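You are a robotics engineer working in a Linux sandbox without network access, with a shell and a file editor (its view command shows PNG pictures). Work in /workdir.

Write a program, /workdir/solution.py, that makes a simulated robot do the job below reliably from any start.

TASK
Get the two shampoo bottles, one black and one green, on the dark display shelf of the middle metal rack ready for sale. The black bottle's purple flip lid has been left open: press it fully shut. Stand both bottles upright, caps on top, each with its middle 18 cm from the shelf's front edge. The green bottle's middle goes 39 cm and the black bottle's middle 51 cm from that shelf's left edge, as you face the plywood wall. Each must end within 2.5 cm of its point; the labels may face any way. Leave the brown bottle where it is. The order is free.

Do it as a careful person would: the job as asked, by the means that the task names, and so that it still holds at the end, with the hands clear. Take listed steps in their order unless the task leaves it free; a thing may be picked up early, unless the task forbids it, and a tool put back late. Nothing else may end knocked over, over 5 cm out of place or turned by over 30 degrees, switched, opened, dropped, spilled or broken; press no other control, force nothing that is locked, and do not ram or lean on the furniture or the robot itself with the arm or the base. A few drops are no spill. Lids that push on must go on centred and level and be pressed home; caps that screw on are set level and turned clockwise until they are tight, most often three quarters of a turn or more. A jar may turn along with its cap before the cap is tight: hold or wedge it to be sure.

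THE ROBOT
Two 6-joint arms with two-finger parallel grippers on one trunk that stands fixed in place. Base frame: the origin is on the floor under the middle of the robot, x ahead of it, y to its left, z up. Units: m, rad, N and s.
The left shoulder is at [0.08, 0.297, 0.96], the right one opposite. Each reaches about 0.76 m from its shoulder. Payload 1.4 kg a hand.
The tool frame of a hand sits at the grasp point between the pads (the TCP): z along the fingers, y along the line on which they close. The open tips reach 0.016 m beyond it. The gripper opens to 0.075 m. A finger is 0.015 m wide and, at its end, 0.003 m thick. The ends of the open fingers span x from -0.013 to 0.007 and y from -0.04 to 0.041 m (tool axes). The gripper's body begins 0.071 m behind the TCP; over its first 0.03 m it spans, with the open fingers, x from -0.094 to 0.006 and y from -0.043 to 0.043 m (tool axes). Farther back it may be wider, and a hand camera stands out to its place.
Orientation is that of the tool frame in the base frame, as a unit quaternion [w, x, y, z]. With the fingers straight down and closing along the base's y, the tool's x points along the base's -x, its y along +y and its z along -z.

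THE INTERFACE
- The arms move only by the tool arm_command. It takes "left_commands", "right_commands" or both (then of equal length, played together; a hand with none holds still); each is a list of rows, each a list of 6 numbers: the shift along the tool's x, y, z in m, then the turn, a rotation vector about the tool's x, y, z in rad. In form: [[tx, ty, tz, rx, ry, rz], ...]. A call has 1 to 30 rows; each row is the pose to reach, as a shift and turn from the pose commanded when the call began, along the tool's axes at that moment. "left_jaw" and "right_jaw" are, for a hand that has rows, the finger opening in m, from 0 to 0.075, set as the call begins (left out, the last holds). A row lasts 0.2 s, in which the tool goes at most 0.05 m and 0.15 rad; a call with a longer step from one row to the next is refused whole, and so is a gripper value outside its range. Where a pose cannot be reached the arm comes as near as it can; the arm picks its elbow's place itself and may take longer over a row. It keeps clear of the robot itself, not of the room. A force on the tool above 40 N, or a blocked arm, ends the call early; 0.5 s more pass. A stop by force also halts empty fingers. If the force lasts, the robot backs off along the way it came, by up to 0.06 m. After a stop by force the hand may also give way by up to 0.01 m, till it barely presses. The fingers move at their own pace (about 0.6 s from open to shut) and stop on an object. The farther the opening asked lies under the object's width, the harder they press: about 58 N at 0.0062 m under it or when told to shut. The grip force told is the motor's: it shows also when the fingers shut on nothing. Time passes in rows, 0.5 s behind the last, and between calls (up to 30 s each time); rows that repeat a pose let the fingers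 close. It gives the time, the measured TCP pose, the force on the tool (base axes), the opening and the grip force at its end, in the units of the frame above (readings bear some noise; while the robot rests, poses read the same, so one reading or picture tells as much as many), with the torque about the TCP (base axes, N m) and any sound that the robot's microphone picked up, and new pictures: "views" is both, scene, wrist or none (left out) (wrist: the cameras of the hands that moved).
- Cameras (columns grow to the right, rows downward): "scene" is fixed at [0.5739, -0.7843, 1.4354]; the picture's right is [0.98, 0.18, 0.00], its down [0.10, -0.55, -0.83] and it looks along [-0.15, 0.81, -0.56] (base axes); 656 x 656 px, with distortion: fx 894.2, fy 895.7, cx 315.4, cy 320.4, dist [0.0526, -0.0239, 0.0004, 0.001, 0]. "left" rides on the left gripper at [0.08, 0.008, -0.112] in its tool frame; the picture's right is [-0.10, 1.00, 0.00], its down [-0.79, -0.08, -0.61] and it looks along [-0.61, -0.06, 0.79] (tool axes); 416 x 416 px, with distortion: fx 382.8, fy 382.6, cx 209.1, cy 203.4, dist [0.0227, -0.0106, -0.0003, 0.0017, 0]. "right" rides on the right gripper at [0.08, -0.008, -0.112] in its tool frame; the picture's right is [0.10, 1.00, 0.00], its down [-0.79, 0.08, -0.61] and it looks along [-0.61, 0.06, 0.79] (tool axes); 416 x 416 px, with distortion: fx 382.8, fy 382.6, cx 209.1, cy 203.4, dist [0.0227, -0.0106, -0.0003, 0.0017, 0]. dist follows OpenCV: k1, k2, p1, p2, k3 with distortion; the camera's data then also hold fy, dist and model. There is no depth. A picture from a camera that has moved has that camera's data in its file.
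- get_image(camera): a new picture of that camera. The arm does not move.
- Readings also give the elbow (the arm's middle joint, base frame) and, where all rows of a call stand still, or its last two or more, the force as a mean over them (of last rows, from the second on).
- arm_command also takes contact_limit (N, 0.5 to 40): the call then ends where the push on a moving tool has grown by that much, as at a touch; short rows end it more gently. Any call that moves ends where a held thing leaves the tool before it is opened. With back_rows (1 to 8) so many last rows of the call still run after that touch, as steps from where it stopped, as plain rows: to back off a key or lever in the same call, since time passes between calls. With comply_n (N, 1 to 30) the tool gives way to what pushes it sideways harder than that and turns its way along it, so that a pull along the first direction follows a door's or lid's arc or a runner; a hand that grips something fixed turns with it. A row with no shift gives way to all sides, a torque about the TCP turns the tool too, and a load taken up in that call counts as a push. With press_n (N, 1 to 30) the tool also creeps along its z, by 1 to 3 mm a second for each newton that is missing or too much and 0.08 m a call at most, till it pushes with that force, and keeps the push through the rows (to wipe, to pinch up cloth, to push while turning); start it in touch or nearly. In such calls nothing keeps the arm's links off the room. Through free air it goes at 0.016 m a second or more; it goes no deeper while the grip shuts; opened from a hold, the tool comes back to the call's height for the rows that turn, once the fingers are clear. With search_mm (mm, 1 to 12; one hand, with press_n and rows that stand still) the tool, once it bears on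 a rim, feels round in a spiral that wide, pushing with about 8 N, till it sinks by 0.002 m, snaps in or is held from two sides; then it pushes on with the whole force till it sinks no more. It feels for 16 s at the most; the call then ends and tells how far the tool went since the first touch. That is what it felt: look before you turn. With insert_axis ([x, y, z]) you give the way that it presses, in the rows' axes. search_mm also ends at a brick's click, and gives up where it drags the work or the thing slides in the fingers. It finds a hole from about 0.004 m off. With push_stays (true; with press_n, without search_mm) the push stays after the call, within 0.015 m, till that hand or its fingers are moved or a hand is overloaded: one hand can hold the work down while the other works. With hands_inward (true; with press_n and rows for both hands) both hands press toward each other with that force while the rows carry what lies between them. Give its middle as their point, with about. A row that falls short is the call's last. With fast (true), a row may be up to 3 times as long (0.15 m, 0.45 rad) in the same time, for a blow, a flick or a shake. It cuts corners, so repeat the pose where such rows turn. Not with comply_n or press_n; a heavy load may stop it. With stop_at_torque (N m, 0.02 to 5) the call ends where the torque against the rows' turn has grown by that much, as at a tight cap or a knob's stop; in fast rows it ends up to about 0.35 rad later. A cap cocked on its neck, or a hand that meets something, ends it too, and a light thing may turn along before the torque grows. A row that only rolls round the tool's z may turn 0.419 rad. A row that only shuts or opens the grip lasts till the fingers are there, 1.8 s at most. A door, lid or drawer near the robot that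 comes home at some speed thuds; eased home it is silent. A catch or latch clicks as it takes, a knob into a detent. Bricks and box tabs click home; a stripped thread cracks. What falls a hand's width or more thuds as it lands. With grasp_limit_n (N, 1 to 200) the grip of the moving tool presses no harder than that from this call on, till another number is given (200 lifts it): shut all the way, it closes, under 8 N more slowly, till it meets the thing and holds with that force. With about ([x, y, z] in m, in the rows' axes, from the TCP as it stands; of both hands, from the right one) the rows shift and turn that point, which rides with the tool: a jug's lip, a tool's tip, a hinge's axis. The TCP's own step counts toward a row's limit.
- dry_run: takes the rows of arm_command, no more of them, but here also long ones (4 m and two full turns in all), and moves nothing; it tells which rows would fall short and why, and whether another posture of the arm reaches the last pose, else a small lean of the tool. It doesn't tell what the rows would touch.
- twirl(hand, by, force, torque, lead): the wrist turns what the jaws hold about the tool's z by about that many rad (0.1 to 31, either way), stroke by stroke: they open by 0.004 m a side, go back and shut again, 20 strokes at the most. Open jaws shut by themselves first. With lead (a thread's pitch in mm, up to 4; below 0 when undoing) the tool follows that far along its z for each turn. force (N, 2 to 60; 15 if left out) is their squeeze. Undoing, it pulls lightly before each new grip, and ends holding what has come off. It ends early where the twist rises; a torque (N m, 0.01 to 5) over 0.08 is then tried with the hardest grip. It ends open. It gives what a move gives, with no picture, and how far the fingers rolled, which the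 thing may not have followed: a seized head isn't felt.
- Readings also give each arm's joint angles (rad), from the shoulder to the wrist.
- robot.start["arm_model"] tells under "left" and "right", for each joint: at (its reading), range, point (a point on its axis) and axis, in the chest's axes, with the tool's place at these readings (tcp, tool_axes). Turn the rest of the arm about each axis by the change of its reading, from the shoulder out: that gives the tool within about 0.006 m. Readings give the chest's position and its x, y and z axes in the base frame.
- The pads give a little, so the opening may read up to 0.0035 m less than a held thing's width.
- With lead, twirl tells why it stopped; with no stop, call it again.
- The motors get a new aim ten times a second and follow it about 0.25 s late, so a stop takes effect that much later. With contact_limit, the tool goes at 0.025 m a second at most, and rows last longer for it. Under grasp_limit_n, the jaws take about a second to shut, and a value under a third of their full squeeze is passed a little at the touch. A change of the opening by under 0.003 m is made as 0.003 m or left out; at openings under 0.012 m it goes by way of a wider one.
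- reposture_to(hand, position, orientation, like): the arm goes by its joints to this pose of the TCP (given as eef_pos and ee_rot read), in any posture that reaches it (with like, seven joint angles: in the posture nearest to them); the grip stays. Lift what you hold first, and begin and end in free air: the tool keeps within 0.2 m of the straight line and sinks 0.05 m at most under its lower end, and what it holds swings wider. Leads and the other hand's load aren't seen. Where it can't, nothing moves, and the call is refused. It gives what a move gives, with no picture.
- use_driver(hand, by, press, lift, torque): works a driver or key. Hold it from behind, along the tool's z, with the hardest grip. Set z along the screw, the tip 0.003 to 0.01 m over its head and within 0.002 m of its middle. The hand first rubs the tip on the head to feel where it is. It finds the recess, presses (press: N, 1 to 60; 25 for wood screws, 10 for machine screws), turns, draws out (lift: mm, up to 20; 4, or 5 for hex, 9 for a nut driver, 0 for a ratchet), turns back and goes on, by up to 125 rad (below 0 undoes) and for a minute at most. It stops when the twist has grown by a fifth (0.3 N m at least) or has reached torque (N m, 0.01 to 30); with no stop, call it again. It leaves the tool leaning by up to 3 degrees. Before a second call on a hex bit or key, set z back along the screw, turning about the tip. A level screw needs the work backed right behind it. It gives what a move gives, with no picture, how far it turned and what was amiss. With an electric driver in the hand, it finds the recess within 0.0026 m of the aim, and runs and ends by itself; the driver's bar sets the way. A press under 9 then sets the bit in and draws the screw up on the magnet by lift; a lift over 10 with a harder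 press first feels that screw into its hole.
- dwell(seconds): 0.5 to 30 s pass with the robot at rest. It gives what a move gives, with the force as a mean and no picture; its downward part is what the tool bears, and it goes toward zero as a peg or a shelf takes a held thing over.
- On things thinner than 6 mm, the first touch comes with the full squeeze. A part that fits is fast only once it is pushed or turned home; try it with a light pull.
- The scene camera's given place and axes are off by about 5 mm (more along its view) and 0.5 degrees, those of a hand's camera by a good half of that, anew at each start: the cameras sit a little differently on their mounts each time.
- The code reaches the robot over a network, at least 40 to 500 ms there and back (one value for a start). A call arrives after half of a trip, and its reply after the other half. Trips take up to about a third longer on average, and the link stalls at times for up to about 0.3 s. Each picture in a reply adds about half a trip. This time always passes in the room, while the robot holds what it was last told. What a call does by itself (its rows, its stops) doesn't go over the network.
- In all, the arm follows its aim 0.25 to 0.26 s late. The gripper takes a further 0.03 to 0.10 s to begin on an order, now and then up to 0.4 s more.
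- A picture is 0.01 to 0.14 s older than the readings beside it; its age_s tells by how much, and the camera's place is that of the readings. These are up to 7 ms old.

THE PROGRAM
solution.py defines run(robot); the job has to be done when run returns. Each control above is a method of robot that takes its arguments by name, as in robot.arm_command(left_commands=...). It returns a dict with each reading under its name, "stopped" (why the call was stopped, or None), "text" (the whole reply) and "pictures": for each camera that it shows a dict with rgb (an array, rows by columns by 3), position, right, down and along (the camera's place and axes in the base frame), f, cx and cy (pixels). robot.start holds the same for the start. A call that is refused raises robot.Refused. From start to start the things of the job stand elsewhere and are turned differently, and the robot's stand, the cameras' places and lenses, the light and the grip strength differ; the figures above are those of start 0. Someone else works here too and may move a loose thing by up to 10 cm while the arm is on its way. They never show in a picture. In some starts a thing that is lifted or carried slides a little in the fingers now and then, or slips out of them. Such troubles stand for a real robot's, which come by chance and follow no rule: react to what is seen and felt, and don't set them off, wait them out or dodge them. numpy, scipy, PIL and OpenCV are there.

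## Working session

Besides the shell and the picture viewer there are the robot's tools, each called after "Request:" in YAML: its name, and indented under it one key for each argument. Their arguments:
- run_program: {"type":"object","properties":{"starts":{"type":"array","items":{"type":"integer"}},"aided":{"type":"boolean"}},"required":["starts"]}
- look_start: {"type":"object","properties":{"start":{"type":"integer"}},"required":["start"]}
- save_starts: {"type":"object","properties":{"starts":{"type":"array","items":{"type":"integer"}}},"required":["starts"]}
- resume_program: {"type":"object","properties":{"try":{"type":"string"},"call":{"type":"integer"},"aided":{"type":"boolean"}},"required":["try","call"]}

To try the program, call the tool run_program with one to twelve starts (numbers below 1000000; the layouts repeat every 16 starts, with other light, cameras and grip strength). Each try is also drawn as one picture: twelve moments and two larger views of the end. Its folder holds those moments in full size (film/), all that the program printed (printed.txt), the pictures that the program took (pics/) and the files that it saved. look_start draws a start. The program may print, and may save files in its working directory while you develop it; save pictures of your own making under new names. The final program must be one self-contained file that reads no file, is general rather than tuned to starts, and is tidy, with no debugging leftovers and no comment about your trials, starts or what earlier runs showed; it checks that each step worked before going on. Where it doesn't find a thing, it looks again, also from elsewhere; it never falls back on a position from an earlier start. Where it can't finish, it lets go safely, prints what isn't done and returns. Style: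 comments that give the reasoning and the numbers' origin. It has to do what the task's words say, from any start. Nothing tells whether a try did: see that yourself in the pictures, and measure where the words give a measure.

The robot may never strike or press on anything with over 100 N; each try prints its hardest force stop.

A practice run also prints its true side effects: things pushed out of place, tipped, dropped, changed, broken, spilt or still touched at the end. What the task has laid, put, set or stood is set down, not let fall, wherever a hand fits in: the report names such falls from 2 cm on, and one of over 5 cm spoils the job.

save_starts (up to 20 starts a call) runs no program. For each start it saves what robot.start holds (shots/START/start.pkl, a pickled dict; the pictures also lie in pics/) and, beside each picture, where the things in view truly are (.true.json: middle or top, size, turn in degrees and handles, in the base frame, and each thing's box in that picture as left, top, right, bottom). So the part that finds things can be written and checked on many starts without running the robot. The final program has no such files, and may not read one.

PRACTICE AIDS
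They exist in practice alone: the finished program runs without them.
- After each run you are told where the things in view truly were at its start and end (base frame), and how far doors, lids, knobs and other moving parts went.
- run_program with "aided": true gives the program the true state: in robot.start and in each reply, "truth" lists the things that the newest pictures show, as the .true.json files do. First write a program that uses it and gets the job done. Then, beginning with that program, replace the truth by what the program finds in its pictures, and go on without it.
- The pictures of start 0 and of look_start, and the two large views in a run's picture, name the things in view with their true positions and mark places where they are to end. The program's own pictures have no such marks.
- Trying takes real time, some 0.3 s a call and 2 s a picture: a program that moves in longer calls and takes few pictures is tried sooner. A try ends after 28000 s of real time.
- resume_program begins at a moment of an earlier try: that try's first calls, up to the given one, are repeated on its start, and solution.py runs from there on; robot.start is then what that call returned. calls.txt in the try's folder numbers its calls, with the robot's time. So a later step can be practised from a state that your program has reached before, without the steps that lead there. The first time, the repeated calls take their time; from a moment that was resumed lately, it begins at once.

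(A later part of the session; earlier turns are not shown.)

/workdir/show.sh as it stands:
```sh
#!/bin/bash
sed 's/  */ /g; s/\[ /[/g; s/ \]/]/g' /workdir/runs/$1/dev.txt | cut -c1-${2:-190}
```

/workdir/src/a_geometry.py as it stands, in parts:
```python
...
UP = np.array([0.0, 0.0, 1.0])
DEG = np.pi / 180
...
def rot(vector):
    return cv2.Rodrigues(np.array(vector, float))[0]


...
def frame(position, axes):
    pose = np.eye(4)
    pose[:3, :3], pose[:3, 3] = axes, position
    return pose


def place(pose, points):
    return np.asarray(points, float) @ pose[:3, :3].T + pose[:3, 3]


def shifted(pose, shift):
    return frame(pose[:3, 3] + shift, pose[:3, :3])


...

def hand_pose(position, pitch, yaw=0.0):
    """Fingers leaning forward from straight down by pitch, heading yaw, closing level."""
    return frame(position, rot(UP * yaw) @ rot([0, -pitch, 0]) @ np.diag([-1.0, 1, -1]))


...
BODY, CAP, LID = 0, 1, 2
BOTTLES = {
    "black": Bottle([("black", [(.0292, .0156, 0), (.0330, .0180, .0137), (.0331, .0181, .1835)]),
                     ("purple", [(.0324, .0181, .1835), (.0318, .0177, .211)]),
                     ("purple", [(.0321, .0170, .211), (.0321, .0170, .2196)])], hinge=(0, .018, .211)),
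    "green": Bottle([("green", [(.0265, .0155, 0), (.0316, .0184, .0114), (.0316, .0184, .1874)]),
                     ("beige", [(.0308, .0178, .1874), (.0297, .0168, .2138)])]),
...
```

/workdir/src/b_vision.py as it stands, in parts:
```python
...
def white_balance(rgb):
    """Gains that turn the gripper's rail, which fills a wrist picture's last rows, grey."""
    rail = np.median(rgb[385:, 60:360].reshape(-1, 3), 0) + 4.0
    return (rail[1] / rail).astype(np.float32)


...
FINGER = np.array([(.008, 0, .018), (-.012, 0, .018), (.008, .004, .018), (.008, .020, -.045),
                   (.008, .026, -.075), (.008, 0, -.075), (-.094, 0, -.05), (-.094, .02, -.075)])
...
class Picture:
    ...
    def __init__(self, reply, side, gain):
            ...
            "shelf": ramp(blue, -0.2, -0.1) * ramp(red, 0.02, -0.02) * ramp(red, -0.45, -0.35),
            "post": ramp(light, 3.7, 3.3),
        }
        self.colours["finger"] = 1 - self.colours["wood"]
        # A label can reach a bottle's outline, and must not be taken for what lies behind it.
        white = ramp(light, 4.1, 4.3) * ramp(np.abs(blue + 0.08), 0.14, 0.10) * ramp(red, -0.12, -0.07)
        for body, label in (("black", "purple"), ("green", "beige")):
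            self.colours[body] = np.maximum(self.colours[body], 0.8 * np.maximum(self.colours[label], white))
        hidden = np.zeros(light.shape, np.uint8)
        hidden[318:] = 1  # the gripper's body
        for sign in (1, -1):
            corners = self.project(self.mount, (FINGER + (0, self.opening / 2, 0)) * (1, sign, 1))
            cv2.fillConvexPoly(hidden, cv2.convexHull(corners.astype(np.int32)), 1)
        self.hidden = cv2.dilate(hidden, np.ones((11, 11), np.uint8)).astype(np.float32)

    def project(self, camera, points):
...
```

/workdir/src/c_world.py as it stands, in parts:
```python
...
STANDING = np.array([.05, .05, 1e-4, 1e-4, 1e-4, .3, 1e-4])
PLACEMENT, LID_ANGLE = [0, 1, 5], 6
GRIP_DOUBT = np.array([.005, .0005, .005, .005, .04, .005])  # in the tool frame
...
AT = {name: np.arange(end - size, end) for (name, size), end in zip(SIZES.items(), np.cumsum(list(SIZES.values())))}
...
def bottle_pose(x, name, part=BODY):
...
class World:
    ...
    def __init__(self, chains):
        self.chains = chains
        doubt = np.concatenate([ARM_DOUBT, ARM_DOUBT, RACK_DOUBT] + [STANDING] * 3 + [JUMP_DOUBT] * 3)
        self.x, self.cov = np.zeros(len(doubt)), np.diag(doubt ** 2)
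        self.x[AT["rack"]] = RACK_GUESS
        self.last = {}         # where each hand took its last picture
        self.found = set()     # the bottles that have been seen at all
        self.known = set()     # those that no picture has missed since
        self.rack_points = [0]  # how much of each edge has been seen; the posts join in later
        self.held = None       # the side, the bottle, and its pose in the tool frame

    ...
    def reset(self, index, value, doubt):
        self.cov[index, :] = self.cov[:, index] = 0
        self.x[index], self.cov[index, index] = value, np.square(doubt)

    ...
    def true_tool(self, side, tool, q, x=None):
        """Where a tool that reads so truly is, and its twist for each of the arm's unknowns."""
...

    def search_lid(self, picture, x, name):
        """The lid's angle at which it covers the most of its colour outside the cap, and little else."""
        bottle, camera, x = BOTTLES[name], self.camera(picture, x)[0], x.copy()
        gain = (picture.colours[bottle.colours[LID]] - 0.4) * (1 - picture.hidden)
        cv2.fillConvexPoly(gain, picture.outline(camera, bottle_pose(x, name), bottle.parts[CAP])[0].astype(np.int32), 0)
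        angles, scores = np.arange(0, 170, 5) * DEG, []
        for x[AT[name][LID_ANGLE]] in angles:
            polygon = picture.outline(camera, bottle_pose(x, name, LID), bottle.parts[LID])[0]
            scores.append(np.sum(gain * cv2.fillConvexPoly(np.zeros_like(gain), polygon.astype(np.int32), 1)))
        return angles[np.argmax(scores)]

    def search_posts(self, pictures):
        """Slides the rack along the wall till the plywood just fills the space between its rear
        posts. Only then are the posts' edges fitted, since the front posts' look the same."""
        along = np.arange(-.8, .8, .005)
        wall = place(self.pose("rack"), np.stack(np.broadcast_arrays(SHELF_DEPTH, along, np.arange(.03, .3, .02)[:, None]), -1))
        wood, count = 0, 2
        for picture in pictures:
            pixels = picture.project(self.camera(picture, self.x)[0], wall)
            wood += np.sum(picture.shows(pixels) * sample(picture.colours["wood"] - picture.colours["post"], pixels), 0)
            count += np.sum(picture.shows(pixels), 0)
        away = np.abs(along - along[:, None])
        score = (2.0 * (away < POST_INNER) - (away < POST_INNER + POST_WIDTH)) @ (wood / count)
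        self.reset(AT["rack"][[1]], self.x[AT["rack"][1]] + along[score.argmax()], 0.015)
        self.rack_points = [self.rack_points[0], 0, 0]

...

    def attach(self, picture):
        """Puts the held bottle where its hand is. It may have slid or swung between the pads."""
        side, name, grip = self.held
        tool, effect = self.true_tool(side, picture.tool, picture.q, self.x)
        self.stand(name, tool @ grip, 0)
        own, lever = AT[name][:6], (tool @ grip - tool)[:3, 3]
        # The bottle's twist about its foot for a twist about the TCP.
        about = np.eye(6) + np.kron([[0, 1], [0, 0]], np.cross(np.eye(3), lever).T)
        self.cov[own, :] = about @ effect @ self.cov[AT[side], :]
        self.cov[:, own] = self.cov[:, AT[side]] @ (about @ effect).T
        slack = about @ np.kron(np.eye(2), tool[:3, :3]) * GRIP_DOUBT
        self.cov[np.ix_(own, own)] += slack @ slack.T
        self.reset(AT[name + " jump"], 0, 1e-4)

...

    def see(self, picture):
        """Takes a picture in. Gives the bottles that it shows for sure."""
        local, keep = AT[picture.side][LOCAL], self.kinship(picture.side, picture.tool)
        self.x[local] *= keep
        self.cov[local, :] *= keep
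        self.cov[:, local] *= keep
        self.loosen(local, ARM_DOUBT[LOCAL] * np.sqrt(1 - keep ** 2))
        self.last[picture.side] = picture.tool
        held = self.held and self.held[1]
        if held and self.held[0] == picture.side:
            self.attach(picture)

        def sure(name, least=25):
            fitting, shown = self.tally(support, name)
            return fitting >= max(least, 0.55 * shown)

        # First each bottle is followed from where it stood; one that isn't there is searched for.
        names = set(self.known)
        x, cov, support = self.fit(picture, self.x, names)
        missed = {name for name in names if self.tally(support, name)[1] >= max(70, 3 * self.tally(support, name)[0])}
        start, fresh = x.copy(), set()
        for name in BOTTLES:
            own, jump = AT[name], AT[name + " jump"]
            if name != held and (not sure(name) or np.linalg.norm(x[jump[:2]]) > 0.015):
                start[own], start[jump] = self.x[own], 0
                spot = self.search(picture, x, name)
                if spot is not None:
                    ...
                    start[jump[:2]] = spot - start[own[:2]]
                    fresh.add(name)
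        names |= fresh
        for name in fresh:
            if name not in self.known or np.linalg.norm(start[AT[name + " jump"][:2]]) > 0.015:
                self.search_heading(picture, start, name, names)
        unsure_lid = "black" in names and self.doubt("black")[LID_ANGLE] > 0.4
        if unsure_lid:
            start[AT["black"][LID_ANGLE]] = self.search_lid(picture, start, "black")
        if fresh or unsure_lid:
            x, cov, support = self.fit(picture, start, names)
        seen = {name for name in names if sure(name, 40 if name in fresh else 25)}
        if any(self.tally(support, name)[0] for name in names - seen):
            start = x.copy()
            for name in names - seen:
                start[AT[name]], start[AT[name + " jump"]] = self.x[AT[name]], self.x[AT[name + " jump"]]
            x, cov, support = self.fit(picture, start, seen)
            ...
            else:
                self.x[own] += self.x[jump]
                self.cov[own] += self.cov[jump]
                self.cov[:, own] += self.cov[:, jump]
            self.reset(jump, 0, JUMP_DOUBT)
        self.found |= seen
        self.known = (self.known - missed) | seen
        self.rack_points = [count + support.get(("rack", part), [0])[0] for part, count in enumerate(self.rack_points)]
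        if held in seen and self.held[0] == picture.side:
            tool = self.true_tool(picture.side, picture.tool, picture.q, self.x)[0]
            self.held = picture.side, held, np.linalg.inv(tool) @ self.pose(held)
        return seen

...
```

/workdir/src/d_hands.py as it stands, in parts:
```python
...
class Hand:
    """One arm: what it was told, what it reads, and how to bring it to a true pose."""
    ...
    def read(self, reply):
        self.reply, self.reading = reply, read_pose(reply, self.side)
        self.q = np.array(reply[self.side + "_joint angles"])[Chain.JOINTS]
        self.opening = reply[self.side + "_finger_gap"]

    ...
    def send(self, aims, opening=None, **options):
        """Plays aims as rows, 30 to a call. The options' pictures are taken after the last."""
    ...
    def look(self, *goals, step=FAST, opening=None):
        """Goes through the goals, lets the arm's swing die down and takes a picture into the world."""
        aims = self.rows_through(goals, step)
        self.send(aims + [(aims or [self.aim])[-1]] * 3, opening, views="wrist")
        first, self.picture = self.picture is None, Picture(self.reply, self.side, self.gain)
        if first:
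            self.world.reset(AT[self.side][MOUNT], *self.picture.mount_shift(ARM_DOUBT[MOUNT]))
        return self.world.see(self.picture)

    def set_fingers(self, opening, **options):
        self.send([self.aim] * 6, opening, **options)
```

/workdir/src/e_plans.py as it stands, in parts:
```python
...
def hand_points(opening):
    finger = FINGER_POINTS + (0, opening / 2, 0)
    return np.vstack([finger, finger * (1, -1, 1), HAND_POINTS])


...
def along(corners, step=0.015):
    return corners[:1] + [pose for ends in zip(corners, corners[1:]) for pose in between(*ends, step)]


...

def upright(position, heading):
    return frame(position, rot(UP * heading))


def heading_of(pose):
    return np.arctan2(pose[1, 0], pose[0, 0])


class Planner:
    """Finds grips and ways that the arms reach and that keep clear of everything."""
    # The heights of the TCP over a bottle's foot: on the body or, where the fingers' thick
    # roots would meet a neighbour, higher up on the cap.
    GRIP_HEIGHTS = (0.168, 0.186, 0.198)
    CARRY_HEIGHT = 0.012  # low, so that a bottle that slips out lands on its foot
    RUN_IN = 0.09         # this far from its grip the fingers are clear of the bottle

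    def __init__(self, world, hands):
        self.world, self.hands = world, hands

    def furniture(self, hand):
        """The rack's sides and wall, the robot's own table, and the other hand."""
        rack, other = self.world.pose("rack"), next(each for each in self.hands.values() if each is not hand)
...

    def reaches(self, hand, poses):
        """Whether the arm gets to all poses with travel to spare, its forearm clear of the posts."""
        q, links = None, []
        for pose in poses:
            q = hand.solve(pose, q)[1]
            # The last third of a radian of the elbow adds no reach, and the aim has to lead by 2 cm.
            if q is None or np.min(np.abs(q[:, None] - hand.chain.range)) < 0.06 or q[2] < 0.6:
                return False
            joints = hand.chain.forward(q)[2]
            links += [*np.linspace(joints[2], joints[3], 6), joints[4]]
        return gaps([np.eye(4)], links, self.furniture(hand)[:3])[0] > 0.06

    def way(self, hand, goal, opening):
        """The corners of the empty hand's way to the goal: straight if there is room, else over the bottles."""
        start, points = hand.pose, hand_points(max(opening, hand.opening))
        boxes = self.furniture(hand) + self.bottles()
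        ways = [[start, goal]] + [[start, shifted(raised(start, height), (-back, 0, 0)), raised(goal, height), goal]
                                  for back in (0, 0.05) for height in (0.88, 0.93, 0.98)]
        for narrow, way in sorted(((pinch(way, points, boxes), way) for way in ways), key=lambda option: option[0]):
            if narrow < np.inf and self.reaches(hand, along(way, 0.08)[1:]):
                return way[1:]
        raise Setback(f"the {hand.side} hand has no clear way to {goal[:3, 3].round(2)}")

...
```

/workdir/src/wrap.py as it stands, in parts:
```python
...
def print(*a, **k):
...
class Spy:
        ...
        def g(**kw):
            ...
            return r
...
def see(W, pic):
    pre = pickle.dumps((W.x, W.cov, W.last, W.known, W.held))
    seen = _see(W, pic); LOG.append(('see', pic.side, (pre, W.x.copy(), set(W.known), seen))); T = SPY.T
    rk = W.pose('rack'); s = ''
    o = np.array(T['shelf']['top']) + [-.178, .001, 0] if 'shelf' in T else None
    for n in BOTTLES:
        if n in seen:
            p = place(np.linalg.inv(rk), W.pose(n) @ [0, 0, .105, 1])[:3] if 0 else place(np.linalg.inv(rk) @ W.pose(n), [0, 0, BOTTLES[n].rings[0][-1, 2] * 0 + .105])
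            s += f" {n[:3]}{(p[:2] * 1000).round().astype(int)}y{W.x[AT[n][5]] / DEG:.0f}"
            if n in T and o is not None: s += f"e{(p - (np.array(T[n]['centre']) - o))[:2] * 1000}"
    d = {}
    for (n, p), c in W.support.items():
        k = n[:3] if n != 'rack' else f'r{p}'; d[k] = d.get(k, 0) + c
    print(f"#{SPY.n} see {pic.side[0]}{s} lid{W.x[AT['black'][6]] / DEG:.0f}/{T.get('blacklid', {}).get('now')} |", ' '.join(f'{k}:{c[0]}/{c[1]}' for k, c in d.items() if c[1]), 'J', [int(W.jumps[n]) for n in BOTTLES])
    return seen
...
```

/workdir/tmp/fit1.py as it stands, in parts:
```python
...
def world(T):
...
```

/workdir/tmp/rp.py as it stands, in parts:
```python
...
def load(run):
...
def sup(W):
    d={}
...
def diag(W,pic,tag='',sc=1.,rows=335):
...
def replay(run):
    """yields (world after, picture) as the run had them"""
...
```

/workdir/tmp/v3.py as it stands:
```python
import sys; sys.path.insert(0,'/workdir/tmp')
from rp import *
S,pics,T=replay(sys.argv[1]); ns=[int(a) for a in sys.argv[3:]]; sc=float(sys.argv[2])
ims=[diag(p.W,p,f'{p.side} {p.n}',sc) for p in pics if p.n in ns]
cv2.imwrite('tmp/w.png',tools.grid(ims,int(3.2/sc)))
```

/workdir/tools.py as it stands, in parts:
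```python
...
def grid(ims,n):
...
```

Request:
run_program:
  starts: [5,10]
  aided: true

```text
start 5: the program ran to its end; ended at 58 s after 27 calls; force stops 0; side effects: none; picture: runs/013_start5/film.png
truly, at the start (base frame, m): flip lid middle [0.495, -0.008, 0.83], turned to 80.0 degrees (shut 0.0, open 165.0); shampoo bottle middle [0.495, -0.027, 0.705], turned 0.0 degrees; middle rack display shelf top [0.628, -0.101, 0.6], turned -90.0 degrees; shampoo bottle middle [0.492, 0.032, 0.703], turned 0.0 degrees; flip lid middle [0.492, 0.032, 0.81], turned to -0.0 degrees (shut 0.0, open 165.0)
truly, at the end (base frame, m): flip lid middle [0.495, -0.027, 0.815], turned to -0.0 degrees (shut 0.0, open 165.0); shampoo bottle middle [0.495, -0.027, 0.705], turned 0.0 degrees; middle rack display shelf top [0.628, -0.101, 0.6], turned -90.0 degrees; shampoo bottle middle [0.492, 0.032, 0.703], turned 0.0 degrees; flip lid middle [0.492, 0.032, 0.81], turned to -0.0 degrees (shut 0.0, open 165.0); conditioner bottle middle [0.653, 0.125, 0.706], turned -86.0 degrees
truly, parts that move: flip lid turns from 0 (shut) to 165 (open) degrees: 80 at the start, -0 to 80 on the way, -0 at the end; flip lid turns from 0 (shut) to 165 (open) degrees: -0 at the start, -0 to -0 on the way, -0 at the end; flip lid turns from 0 (shut) to 165 (open) degrees: 0 at the start, 0 to 0 on the way, 0 at the end; flip lid turns from 0 (shut) to 165 (open) degrees: 7.1 at the start, 7.1 to 7.1 on the way, 7.1 at the end; flip lid turns from 0 (shut) to 165 (open) degrees: 5.2 at the start, 5.2 to 5.2 on the way, 5.2 at the end; flip lid turns from 0 (shut) to 165 (open) degrees: 3.7 at the start, 3.7 to 3.7 on the way, 3.7 at the end; flip lid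 turns from 0 (shut) to 165 (open) degrees: -0 at the start, -0 to -0 on the way, -0 at the end
Traceback (most recent call last):
  File "solution.py", line 1157, in run
    try: _run(SPY)
         ~~~~^^^^^
  File "solution.py", line 1093, in run
    job.shut_lid()
    ~~~~~~~~~~~~^^
  File "solution.py", line 1014, in shut_lid
    hand.go(tip_at(-.010, .26), step=SLOW)
    ~~~~~~~^^^^^^^^^^^^^^^^^^^^^^^^^^^^^^^
  File "solution.py", line 726, in go
    self.send(self.rows_through(goals, step), opening)
              ~~~~~~~~~~~~~~~~~^^^^^^^^^^^^^
  File "solution.py", line 711, in rows_through
    raise Setback(f"the {self.side} hand cannot reach {goal[:3, 3].round(2)}")
<run_path>.Setback: the left hand cannot reach [ 0.5 -0.   0.9]

calls 27 pictures 14 real 45

start 10: the program ran to its end; ended at 171 s after 82 calls; force stops 0; side effects: black tipped; picture: runs/013_start10/film.png
truly, at the start (base frame, m): flip lid middle [0.404, -0.237, 0.83], turned to 80.0 degrees (shut 0.0, open 165.0); shampoo bottle middle [0.404, -0.256, 0.705], turned 0.0 degrees; middle rack display shelf top [0.528, -0.1, 0.6], turned -90.0 degrees; shampoo bottle middle [0.378, -0.036, 0.703], turned 0.0 degrees; flip lid middle [0.378, -0.036, 0.81], turned to -0.0 degrees (shut 0.0, open 165.0); conditioner bottle middle [0.553, 0.072, 0.706], turned -86.0 degrees
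truly, at the end (base frame, m): flip lid middle [0.652, -0.051, 0.619], turned to 0.0 degrees (shut 0.0, open 165.0); shampoo bottle middle [0.557, -0.107, 0.619], turned -60.0 degrees; middle rack display shelf top [0.528, -0.1, 0.6], turned -90.0 degrees; shampoo bottle middle [0.54, -0.037, 0.703], turned 0.0 degrees
truly, parts that move: flip lid turns from 0 (shut) to 165 (open) degrees: 80 at the start, -0 to 80 on the way, -0 at the end; flip lid turns from 0 (shut) to 165 (open) degrees: -0 at the start, -0 to -0 on the way, -0 at the end; flip lid turns from 0 (shut) to 165 (open) degrees: 0 at the start, 0 to 0 on the way, 0 at the end; flip lid turns from 0 (shut) to 165 (open) degrees: -0 at the start, -0 to -0 on the way, -0 at the end; flip lid turns from 0 (shut) to 165 (open) degrees: -0 at the start, -0 to -0 on the way, -0 at the end; flip lid turns from 0 (shut) to 165 (open) degrees: -0 at the start, -0 to -0 on the way, -0 at the end; flip lid turns from 0 (shut) to 165 (open) degrees: -0 at the start, -0 to -0 on the way, -0 at the end; flip lid turns from 0 (shut) to 165 (open) degrees: -0 at the start, -0 to -0 on the way, -0 at the end
Done 0.02262081003963019 0.01099802685195097 True
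calls 82 pictures 32 real 155
```

```bash
cd /workdir && wc -l solution.py src/*; ./show.sh 013_start5 | sed -n '8,26p'; ./show.sh 013_start10 | sed -n '11,80p'
```

```text
  1160 solution.py
   145 src/a_geometry.py
   154 src/b_vision.py
   342 src/c_world.py
   107 src/d_hands.py
   166 src/e_plans.py
   184 src/f_job.py
    62 src/wrap.py
  2320 total
#10 see r lid78/80.0 | bla:0/6 r0:70/70 r2:65/65 J [0, 0, 0]
#11 see l bla[42 69]y-1e[-2.6 -4.4] gre[39 127]y1e[-3. -4.6] lid77/80.0 | bla:53/56 gre:75/83 r0:46/48 r2:3/4 J [0, 0, 0]
#12 see r bla[43 69]y-1e[-2.3 -4.2] lid77/80.0 | bla:64/71 r0:54/54 J [0, 0, 0]
#13 see l bla[42 69]y-1e[-3. -3.6] gre[39 128]y0e[-3.2 -3.7] bro[201 222]y0e[-2.3 -3.4] lid78/80.0 | bla:80/100 gre:106/112 bro:84/86 r0:51/53 J [0, 3, 0]
#13 lid view T[495 -27 705] tilt0 lid80.0
#16 see l bla[41 69]y-0e[-3.7 -3.9] gre[38 128]y-0e[-3.5 -3.8] bro[200 222]y1e[-2.9 -3.4] lid78/80.0 | bla:117/140 gre:89/97 bro:108/129 r0:38/38 J [1, 0, 0]
#17 prefold d[0.9 0.4 -1.6][-0.1 -0.1 0.4] T[495 -27 705] tilt0 lid80.0
#19 see l bla[41 69]y-0e[-3.6 -4.] gre[39 128]y-1e[-3.4 -3.9] bro[200 222]y1e[-3.1 -3.4] lid54/57.7 | bla:99/108 gre:104/109 bro:62/63 r0:49/50 J [0, 1, 0]
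#19 fold1 d[0.1 0.9 1.][0.1 -0.2 -0.] T[495 -27 705] tilt0 lid57.7
#21 see l bla[42 69]y-0e[-3.4 -4.1] gre[39 128]y-1e[-3.1 -4.] bro[200 222]y1e[-3. -3.4] lid17/18.9 | bla:103/107 gre:86/90 bro:30/30 r0:45/46 J [0, 0, 0]
#23 fold2 d[-3.3 2.3 -6.3][0.7 0.9 0.1] T[495 -23 706] tilt2 lid7.1
 #26 t=56.0 STOP=None heard=click
#26 press9 d[-3.7 -0.5 -5.][-0.2 0.9 -0.3] T[494 -25 706] tilt1 lid-0.0
Traceback (most recent call last):
 File "solution.py", line 1157, in run
 try: _run(SPY)
 ~~~~^^^^^
 File "solution.py", line 1093, in run
 job.shut_lid()
#13 see r bla[54 -159]y0e[-0.4 -2.3] lid80/80.0 | bla:82/96 r0:62/63 r2:7/7 J [0, 0, 0]
#13 lid view T[404 -256 705] tilt0 lid80.0
#16 see r bla[53 -159]y0e[-0.6 -2.3] lid79/80.0 | bla:127/130 r0:49/49 J [0, 0, 0]
#16 prefold d[-0.4 -0.8 -1.6][0.2 0.1 -0.4] T[404 -256 705] tilt0 lid80.0
#18 see r bla[54 -159]y0e[-0.5 -2.3] lid50/53.9 | bla:91/95 r0:58/58 J [0, 0, 0]
#18 fold1 d[0.8 -1. -1.2][0.2 0.1 0.3] T[404 -256 705] tilt0 lid53.9
#20 see r bla[54 -159]y0e[-0.4 -2.4] lid14/16.5 | bla:112/114 r0:54/55 J [1, 0, 0]
#20 fold2 d[0.3 -0.4 0.6][0.2 -0.3 0.] T[404 -256 705] tilt0 lid16.5
 #23 t=55.3 STOP=None heard=click
#23 press9 d[-0.6 -0.7 0.4][-0.6 -0.1 -0.1] T[404 -256 705] tilt0 lid0.1
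#26 see r bla[53 -159]y0e[-0.5 -2.3] lid-1/-0.0 | bla:59/67 r0:58/59 r2:5/5 J [0, 0, 0]
#27 see r bla[54 -159]y0e[-0.5 -2.2] gre[26 61]y0e[-2. -2.2] bro[201 170]y2e[-2.2 -1.] lid-1/-0.0 | bla:77/82 bro:34/36 gre:53/57 r0:57/57 J [0, 0, 0]
PLAN black ('right', np.float64(168.0), 50, 0.075, array([-68.9, -0.2, 57.9])) 0.8
#30 see r bla[54 -159]y0e[-0.4 -1.9] lid-1/-0.0 | bla:101/123 r0:58/58 r2:2/2 J [0, 0, 0]
#30 in1 d[-0.2 -0. -1.6][-0.2 0.3 0.1] T[404 -256 705] tilt0 lid-0.0
#30 trimmed d[-0.2 -0. -1.6][-0.2 0.3 0.1]
#32 see r bla[53 -158]y0e[-0.5 -1.4] lid-1/-0.0 | bla:146/164 r0:51/51 J [0, 0, 0]
#32 in0.5 d[0.7 -0.1 0.][-0.4 -0.1 -0.1] T[404 -256 705] tilt0 lid-0.0
#32 trimmed d[0.7 -0.1 0.][-0.4 -0.1 -0.1]
#34 see r bla[53 -158]y0e[-0.6 -1.] lid-1/-0.0 | bla:157/185 r0:44/44 J [0, 0, 0]
#34 in0 d[2.2 -1.3 -1.3][-0.2 -0.1 -0.1] T[404 -256 705] tilt0 lid-0.0
#36 trimmed d[0.8 -2.2 0.][0. -0. 0.]
#37 shut T[404 -257 705] tilt0 lid-0.0
#38 lift d[-0.5 1.5 -1.8][0.1 0.6 0.] W3.6 gap36.4
#39 see r bla[49 -156]y0e[-2.7 0.7] lid-1/-0.0 | bla:64/88 r0:44/44 J [0, 0, 0]
#39 lifted n2 [131.3 0.2 104.6] 10.0 [0.1 1.1] W3.6 gap36.4 T[402 -256 715] tilt1 lid-0.0
#40 carry d[11.3 -1.1 11.9][-0.6 -3. -0.6] W3.6 gap34.9
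#42 carry d[8. -3.9 11.][-1.5 -2.3 -0.9] W2.3 gap34.9
#44 carry d[2.9 -6.5 7.7][-2.3 -0.9 -0.6] W1.1 gap34.9
#46 see r lid-1/-0.0 | bla:0/88 J [0, 0, 0]
#48 there [131.3 0.2 104.6] 19.6 [-2.2 -1.1] W1.0 gap34.9 T[490 -178 709] tilt18 lid-0.0
#49 down d[12.2 -5.9 17.7][-1.7 -3.5 -0.8] W1.0 gap34.9
#51 see r lid-1/-0.0 | J [0, 0, 0]
#51 unloaded 17.0 [-1.7 -3.6] d[12.7 -5.6 17.2][-1.7 -3.6 -0.7] T[495 -178 709] tilt20 lid-0.0
#52 open 11 0.075 [-68.9 0.7 57.9]
#53 see r lid-1/-0.0 | J [0, 0, 0]
#53 out T[557 -107 619] tilt90 lid-0.0
#54 see r gre[26 62]y1e[-1.9 -1.] bro[201 171]y3e[-2.1 -0.2] lid-1/-0.0 | bro:35/36 gre:53/55 r0:50/58 J [0, 0, 0]
PLAN green ('right', np.float64(168.0), 50, 0.075, array([-38. , -0.4, 81.6])) 0.7
#57 see r gre[26 62]y1e[-1.9 -0.9] bro[201 171]y2e[-2. -0.1] lid-1/-0.0 | bro:85/88 gre:78/101 r0:21/26 J [0, 1, 0]
#57 in1 d[-1.7 -1.5 -0.][-0.4 -0.3 0.2] T[378 -36 703] tilt0
#59 trimmed d[0.3 1. 1.4][-0.1 -0.2 -0.]
#61 see r gre[26 62]y0e[-2.1 -0.9] bro[201 171]y2e[-2.1 0.] lid-1/-0.0 | bro:90/93 gre:142/150 r0:32/37 J [0, 0, 1]
#61 in0.5 d[-1.5 -3.5 -0.6][-0.4 -0. 0.1] T[378 -36 703] tilt0
#62 trimmed d[-0. 0.1 0.2][-0.2 0.2 -0.1]
#64 see r gre[26 62]y0e[-2.2 -0.9] bro[201 171]y1e[-2.1 0.1] lid-1/-0.0 | bro:84/92 gre:156/187 r0:24/30 J [0, 0, 0]
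#64 in0 d[3.5 -0.5 -0.1][-0. 0.1 0.] T[378 -36 703] tilt0
#65 trimmed d[-0.4 0.3 -0.9][-0. 0.1 0.]
#66 shut T[378 -36 703] tilt1
#67 lift d[-1.1 -1.7 -2.3][-0.3 0.3 -0.1] W3.6 gap35.3
#69 see r gre[26 62]y0e[-1.7 -0.3] bro[201 171]y1e[-2.1 0.1] lid-1/0.0 | bro:104/108 gre:81/86 r0:27/31 J [0, 0, 2]
#69 lifted n2 [123.7 -0.5 106.1] 16.5 [-0.1 -0.4] W3.9 gap35.3 T[378 -37 715] tilt1
#70 carry d[2.3 -0.7 4.7][0.2 -0.1 -0.5] W3.9 gap35.3
#72 carry d[1.7 -0. 2.7][0.3 0. 0.2] W3.4 gap35.3
#73 carry d[0.8 -0.8 3.4][0.6 -0.1 -0.] W3.4 gap35.3
#74 see r gre[179 61]y0e[0.2 0.8] bro[201 171]y1e[-2. 0.] lid-1/0.0 | bro:74/74 gre:71/87 J [0, 0, 0]
#76 there [120. -0.5 100.3] 21.0 [0.7 -0.2] W1.2 gap35.3 T[534 -37 704] tilt2
#77 down d[9.8 4.8 22.3][0.9 -2.8 -0.3] W1.2 gap35.3
#79 see r gre[193 64]y-0e[2.4 0.7] bro[201 171]y1e[-2. 0.1] lid-1/0.0 | bro:43/46 gre:67/87 J [0, 0, 0]
#79 unloaded 18.3 [1. -2.5] d[11.2 3.2 21.5][1. -2.5 -0.3] T[541 -36 703] tilt1
#80 open 11 0.075 [-68.9 -0. 57.9]
#81 see r gre[196 61]y-1e[6.3 -0.5] bro[201 171]y1e[-2. 0.1] lid-1/0.0 | bro:48/50 gre:131/134 J [0, 0, 1]
#81 out T[540 -37 703] tilt0
#82 see r gre[191 61]y0e[0.9 -0.7] bro[201 171]y1e[-2.1 0.1] lid-1/0.0 | bro:37/43 gre:77/80 r0:35/43 J [0, 1, 0]
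Done 0.02262081003963019 0.01099802685195097 True
calls 82 pictures 32 real 155
```

View /workdir/runs/013_start10/film.png

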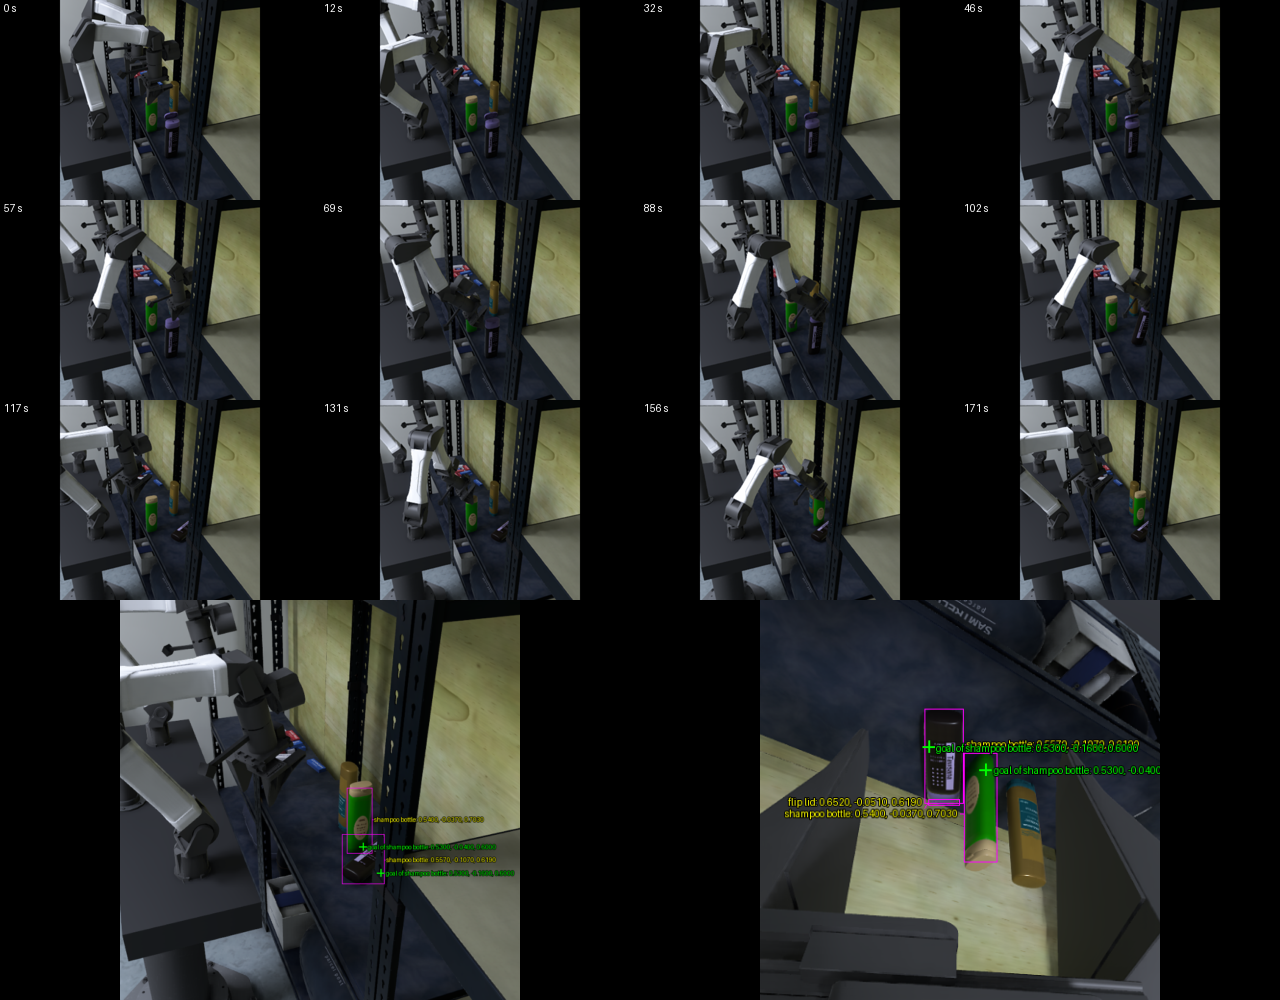

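```bash
cd /workdir && python3 tmp/v3.py 013_start10 1.0 39 46 51 69 74 79; sed -n '36,50p;66,80p' runs/013_start10/calls.txt | cut -c1-150
```

```text
36 78.5 s arm_command
37 82.2 s arm_command
38 84.3 s arm_command
39 85.5 s arm_command
40 88.3 s arm_command
41 89.6 s arm_command
42 91.8 s arm_command
43 92.9 s arm_command
44 95.2 s arm_command
45 96.2 s arm_command
46 97.5 s arm_command
47 98.7 s arm_command
48 99.8 s arm_command
49 102.0 s arm_command
50 104.9 s arm_command
66 138.3 s arm_command
67 140.4 s arm_command
68 141.2 s arm_command
69 142.5 s arm_command
70 144.7 s arm_command
71 145.6 s arm_command
72 147.7 s arm_command
73 149.7 s arm_command
74 151.0 s arm_command
75 152.2 s arm_command
76 153.3 s arm_command
77 155.7 s arm_command
78 158.6 s arm_command
79 159.8 s arm_command
80 162.1 s arm_command
```

View /workdir/tmp/w.png

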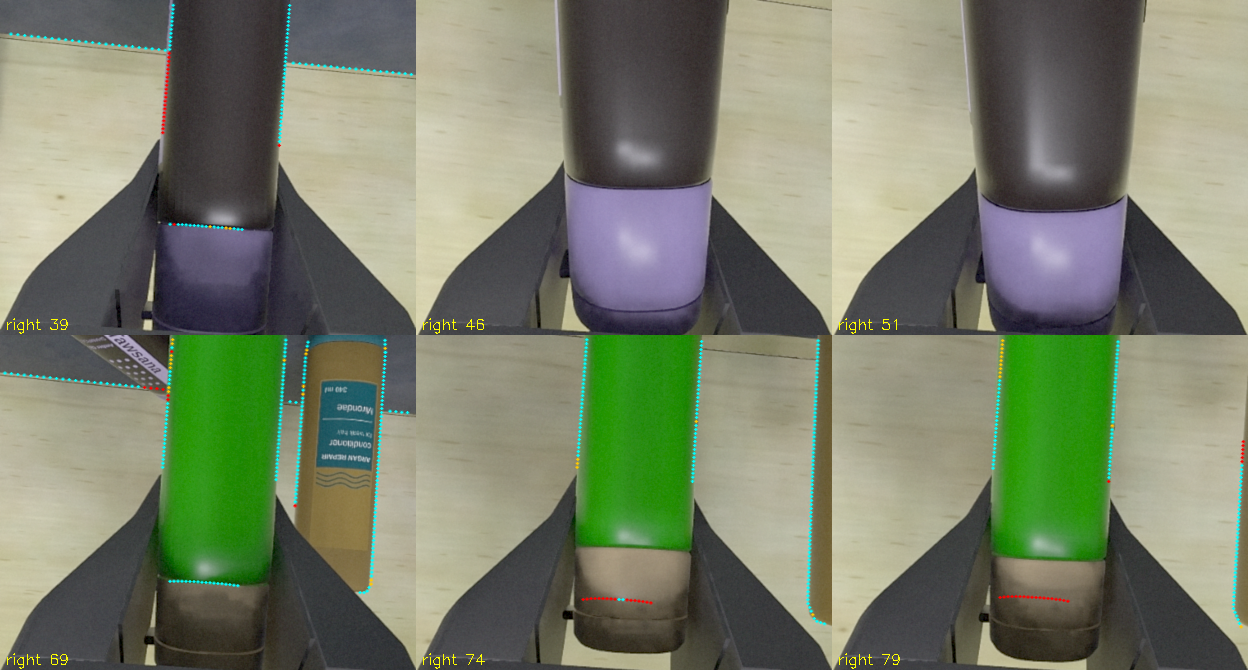

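```bash
cd /workdir && python3 - <<'E'
p='src/c_world.py'; s=open(p).read()
a=s.index('    def search_lid'); b=s.index('    def search_posts')
s=s[:a]+'''    def cover(self, picture, name, options):
        """For each set of unknowns: how much more of their own colours than of others a bottle's parts cover."""
        bottle, scores = BOTTLES[name], []
        maps = [picture.colours[colour] for colour in bottle.colours]
        maps[BODY] = maps[BODY] - 0.8 * maps[CAP]
        gains = np.array([cv2.pyrDown((each - 0.45) * (1 - picture.hidden)) for each in maps] + [np.zeros_like(cv2.pyrDown(maps[0]))])
        camera = self.camera(picture, options[0])[0]
        for x in options:
            parts = np.full(gains.shape[1:], len(maps), np.uint8)
            for part, points in enumerate(bottle.parts):
                pixels = picture.project(camera, place(bottle_pose(x, name, part), points)) / 2
                cv2.fillConvexPoly(parts, cv2.convexHull((pixels * 8).astype(np.int32)), part, shift=3)
            scores.append(np.take_along_axis(gains, parts[None], 0).sum())
        return np.array(scores)

    def search_lid(self, picture, x):
        options = np.tile(x, (34, 1))
        options[:, AT["black"][LID_ANGLE]] = np.arange(0, 170, 5) * DEG
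        return options[self.cover(picture, "black", options).argmax()]

    def search_grip(self, picture):
        """Finds a held bottle that has slid or swung between the pads by more than the fit would follow."""
        hand, name, grip = self.held
        tool, steps = hand.pose, list(itertools.product((0, -.02, -.01, .01, .02), (0, -.032, -.024, -.018, -.012, -.006, .007), (0, -18, -9, 9, 18)))
        grips = [frame(0, rot([0, swing * DEG, 0])) @ shifted(grip, grip[:3, :3] @ (across, 0, down)) for across, down, swing in steps]
        options = np.tile(self.x, (len(grips), 1))
        options[:, AT[name][:6]] = [self.figures(tool @ each) for each in grips]
        scores = self.cover(picture, name, options)
        # Distance and swing change the outline little, so they have to be earned.
        scores -= 0.02 * scores.max() * (np.abs(steps) @ (100, 0, 1 / 9))
        self.held = hand, name, grips[scores.argmax()]

'''+s[b:]
a=s.index('    def attach('); b=s.index('    def see(')
s=s[:a]+'''    def figures(self, pose):
        """A bottle's first six unknowns at this pose."""
        lean = np.cross(UP, pose[:3, 2])
        lean /= np.sinc(np.arccos(min(1, pose[2, 2])) / np.pi)
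        return [*(pose[:3, 3] - UP * self.x[AT["rack"][2]]), *lean[:2], heading_of(rot(-lean) @ pose[:3, :3])]

    def attach(self):
        """Puts the held bottle where its hand is, as doubtful as that and the grip are."""
        hand, name, grip = self.held
        tool, effect = self.true_tool(hand.side, hand.reading, hand.q)
        own, arm = AT[name][:6], AT[hand.side]
        self.reset(own, self.figures(tool @ grip), 0)
        self.reset(AT[name + " jump"], 0, 1e-4)
        # The bottle's twist about its foot for a twist about the TCP.
        about = np.eye(6) + np.kron([[0, 1], [0, 0]], np.cross(np.eye(3), (tool @ grip - tool)[:3, 3]).T)
        self.cov[own, :] = about @ effect @ self.cov[arm, :]
        self.cov[:, own] = self.cov[:, arm] @ (about @ effect).T
        slack = about @ np.kron(np.eye(2), tool[:3, :3]) * GRIP_DOUBT
        self.cov[np.ix_(own, own)] += slack @ slack.T

    def release(self):
        """Takes the held bottle to stand where its foot is."""
        (hand, name, grip), self.held = self.held, None
        x, y, _, _, _, heading = self.figures(hand.pose @ grip)
        self.reset(AT[name][:6], (x, y, 0, 0, 0, heading), STANDING[:6] / 6)

'''+s[b:]
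s=s.replace('''        if held and self.held[0] == picture.side:
            self.attach(picture)
''','''        if held:
            if self.held[0].side == picture.side:
                self.search_grip(picture)
            self.attach()
''')
s=s.replace('''start[AT["black"][LID_ANGLE]] = self.search_lid(picture, start, "black")''','start = self.search_lid(picture, start)')
s=s.replace('''        if held in seen and self.held[0] == picture.side:
            tool = self.true_tool(picture.side, picture.tool, picture.q, self.x)[0]
            self.held = picture.side, held, np.linalg.inv(tool) @ self.pose(held)
''','''        if held in seen:
            self.held = self.held[0], held, np.linalg.inv(self.held[0].pose) @ self.pose(held)
''')
s=s.replace('''        names = set(self.known)
''','''        names = self.known | {held} - {None}
''')
s=s.replace("# the side, the bottle, and its pose","# the hand, the bottle, and its pose")
open(p,'w').write(s)

p='src/e_plans.py'; s=open(p).read()
a=s.index('def upright('); b=s.index('class Planner'); moved=s[a:b]
s=s[:a]+s[b:]
s=s.replace('''    def reaches(self, hand, poses):
        """Whether the arm gets to all poses with travel to spare, its forearm clear of the posts."""''','''    def reaches(self, hand, poses, bend=0.87):
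        """Whether the arm gets to all poses with travel to spare, its forearm clear of the posts.
        An elbow bent by 0.87 rad leaves 25 mm of reach, for the aim's lead and for new pictures."""''')
s=s.replace('''            # The last third of a radian of the elbow adds no reach, and the aim has to lead by 2 cm.
''','').replace('q[2] < 0.6','q[2] < bend')
s=s.replace('self.reaches(hand, along(way, 0.08)[1:])','self.reaches(hand, along(way, 0.08)[1:], 0.5)')
s=s.replace('CARRY_HEIGHT = 0.012','CARRY_HEIGHT = 0.014')
open(p,'w').write(s)
p='src/a_geometry.py'; s=open(p).read()
s=s.replace('def hand_pose(',moved+'def hand_pose(')
open(p,'w').write(s)

p='src/b_vision.py'; s=open(p).read()
s=s.replace('''        hidden = np.zeros(light.shape, np.uint8)
        hidden[318:] = 1  # the gripper's body
        for sign in (1, -1):
            corners = self.project(self.mount, (FINGER + (0, self.opening / 2, 0)) * (1, sign, 1))
            cv2.fillConvexPoly(hidden, cv2.convexHull(corners.astype(np.int32)), 1)
        self.hidden = cv2.dilate(hidden, np.ones((11, 11), np.uint8)).astype(np.float32)
''','''        self.hidden = np.zeros(light.shape, np.float32)
        self.hidden[313:] = 1  # the gripper's body
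        for sign in (1, -1):
            self.hide((FINGER + (0, self.opening / 2, 0)) * (1, sign, 1))

    def hide(self, points):
        """Masks what lies behind a convex thing, given by points in the tool frame."""
        outline = cv2.convexHull(self.project(self.mount, points).astype(np.int32))
        cv2.fillConvexPoly(self.hidden, outline, 1)
        cv2.polylines(self.hidden, [outline], True, 1, 11)
''')
open(p,'w').write(s)
p='src/d_hands.py'; s=open(p).read()
s=s.replace('''        return self.world.see(self.picture)''','''        if self.world.held and self.world.held[0] is not self:
            holder = self.world.held[0]
            self.picture.hide(place(np.linalg.inv(self.pose) @ holder.pose, hand_points(holder.opening)))
        return self.world.see(self.picture)''')
s=s.replace('self.send([self.aim] * 6, opening, **options)','self.send([self.aim] * 3, opening, **options)')
open(p,'w').write(s)
p='src/wrap.py'; s=open(p).read()
s=s.replace('W.known, W.held))','W.known, W.held and (W.held[0].side, W.held[1], W.held[2], W.held[0].reading, W.held[0].q)))')
open(p,'w').write(s)
E
cat >> tmp/rp.py <<'E'
class FH:
    def __init__(s,W,side,reading,q): s.world,s.side,s.reading,s.q=W,side,reading,q
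    pose=Hand.pose
def redo(p):
    import copy
    W=copy.deepcopy(p.W0); h=W.held
    if h: W.held=(FH(W,h[0],*(h[3:] or (p.tool,p.q))),h[1],h[2])
    seen=W.see(p); return W,seen
E
cat > tmp/v4.py <<'E'
import sys; sys.path.insert(0,'/workdir/tmp')
from rp import *
S,pics,T=replay(sys.argv[1]); ns=[int(a) for a in sys.argv[2:]]; ims=[]
for p in pics:
    if p.n in ns:
        t=time.time(); W,seen=redo(p); ims.append(diag(W,p,f'{p.side} {p.n}')); s=''
        if W.held:
            n=W.held[1]; g=np.linalg.inv(W.held[2]); s=f"tcp{g[:3,3]*1000} z{W.x[AT[n][2]]*1000:.1f} lean{W.x[AT[n][3:5]]/DEG} c{place(W.pose(n),[0,0,.105])*1000} T{p.T[n]['centre']} {p.T[n]['tilt']}"
        print(p.n,seen,sup(W),s,round(time.time()-t,1))
cv2.imwrite('tmp/w.png',tools.grid(ims,3))
E
python3 tmp/v4.py 013_start10 39 46 51 69 74 79
```

```text
39 {'black'} bla:64/87 r0:44/44 J[0, 0, 0] tcp[  3.3  -0.2 167.9] z10.0 lean[0.1 1.2] c[ 407.7 -257.7  715.3] T[0.402, -0.256, 0.715] 1 0.2
46 {'black'} bla:44/73 J[0, 0, 0] tcp[ 17.9  -0.2 180.7] z10.6 lean[-2.1  7.4] c[ 517.5 -169.4  714.9] T[0.49, -0.178, 0.709] 17 0.2
51 {'black'} bla:48/81 J[0, 0, 0] tcp[ 23.6  -0.2 174.4] z9.7 lean[-1.6 -1.8] c[ 532.9 -167.5  714.8] T[0.495, -0.178, 0.709] 20 0.2
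69 {'brown', 'green'} bro:105/110 gre:81/86 r0:27/31 J[0, 0, 2] tcp[ -1.7   0.2 162.8] z16.8 lean[-0.1 -0.2] c[385.  -39.5 721.1] T[0.378, -0.037, 0.715] 1 0.2
74 {'brown', 'green'} bro:74/74 gre:86/92 J[0, 0, 0] tcp[  1.3  -0.1 176.4] z1.0 lean[ 0.7 -0.2] c[537.4 -39.9 707.6] T[0.529, -0.039, 0.703] 1 0.2
79 {'brown', 'green'} bro:41/45 gre:86/85 J[0, 0, 0] tcp[  1.1   0.1 172.4] z2.0 lean[ 1.  -2.7] c[552.6 -36.6 711.1] T[0.541, -0.036, 0.703] 1 0.2
```

View /workdir/tmp/w.png

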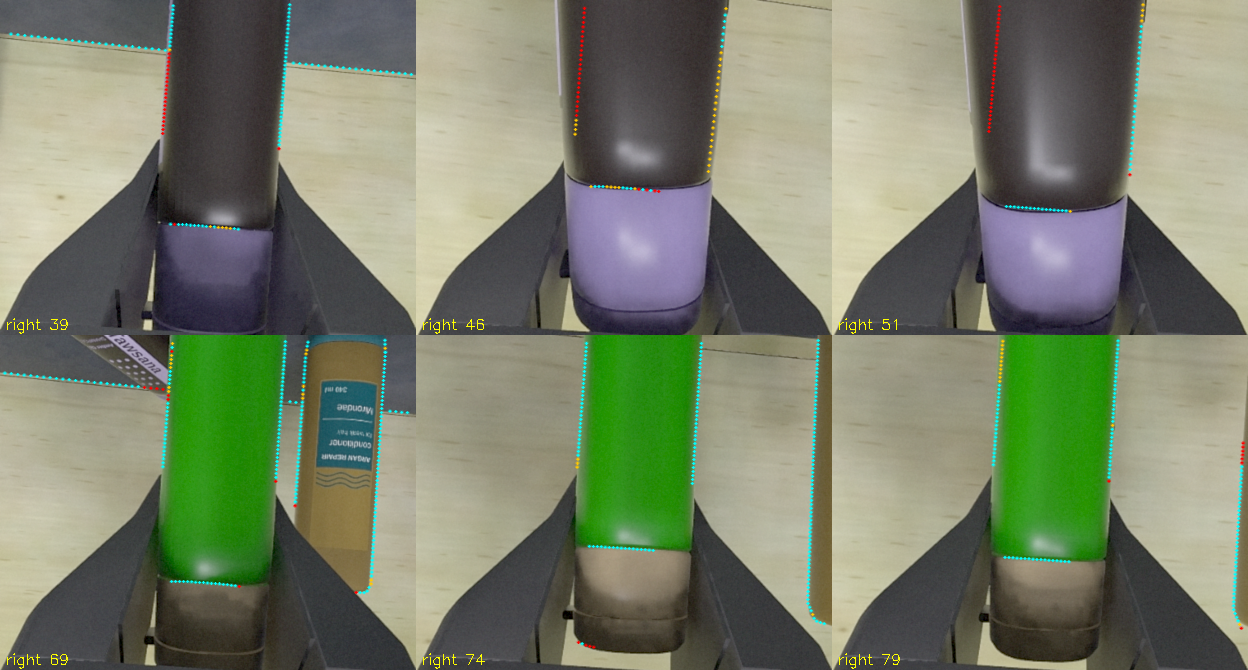

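```bash
cd /workdir && cat > tmp/v5.py <<'E'
import sys; sys.path.insert(0,'/workdir/tmp')
from rp import *
np.set_printoptions(precision=2)
S,pics,T=load('013_start10')
for p in pics:
    if p.n in (39,51):
        u=slice(152,176) if p.n==39 else slice(124,148)
        print(p.data['rgb'][90,u].T); print(p.colours['black'][90,u]); print(p.colours['wood'][90,u]); print(p.colours['purple'][90,u])
print(white_balance(S['pictures']['right']['rgb']))
E
python3 tmp/v5.py
```

```text
[[164 163 160 160 159 155 154 153 153 153 150 140 123 111  92  62  53  47  42  37  31  27  23  23]
 [160 159 157 156 156 153 152 150 151 150 146 135 117 105  88  59  52  46  40  34  28  25  21  21]
 [125 124 121 122 121 116 115 113 113 114 117 120 117 111  90  53  42  35  31  27  23  21  17  17]]
[0.   0.   0.   0.   0.   0.   0.   0.   0.   0.   0.15 0.8  0.8  0.8  0.8  0.6  0.1  0.45 0.86 1.   1.   1.   1.   1.  ]
[1.   1.   1.   1.   1.   1.   1.   1.   1.   1.   0.91 0.   0.   0.   0.   0.   0.37 0.49 0.14 0.   0.   0.   0.   0.  ]
[0.   0.   0.   0.   0.   0.   0.   0.   0.   0.   0.   0.   0.1  0.27 0.21 0.   0.   0.   0.   0.   0.   0.   0.   0.  ]
[[131 129 128 129 129 129 129 127 129 128 126 142 150 108  95  92  83  74  65  54  49  45  38  33]
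 [130 128 127 125 125 127 126 125 127 127 124 138 145 104  92  90  81  72  63  53  46  43  35  30]
 [102 102 100  99  99  99  99  98 101 102 106 129 142  98  78  73  65  59  50  40  35  33  26  22]]
[0.   0.   0.   0.   0.   0.   0.   0.   0.   0.29 0.8  0.8  0.8  0.8  0.8  0.57 0.1  0.   0.   0.07 0.38 0.69 1.   1.  ]
[1.   1.   1.   1.   1.   1.   1.   1.   1.   0.82 0.15 0.   0.   0.   0.   0.64 0.94 1.   1.   0.92 0.6  0.31 0.   0.  ]
[0.   0.   0.   0.   0.   0.   0.   0.   0.   0.   0.   0.   0.02 0.01 0.   0.   0.   0.   0.   0.   0.   0.   0.   0.  ]
[0.98 1.   0.98]
```

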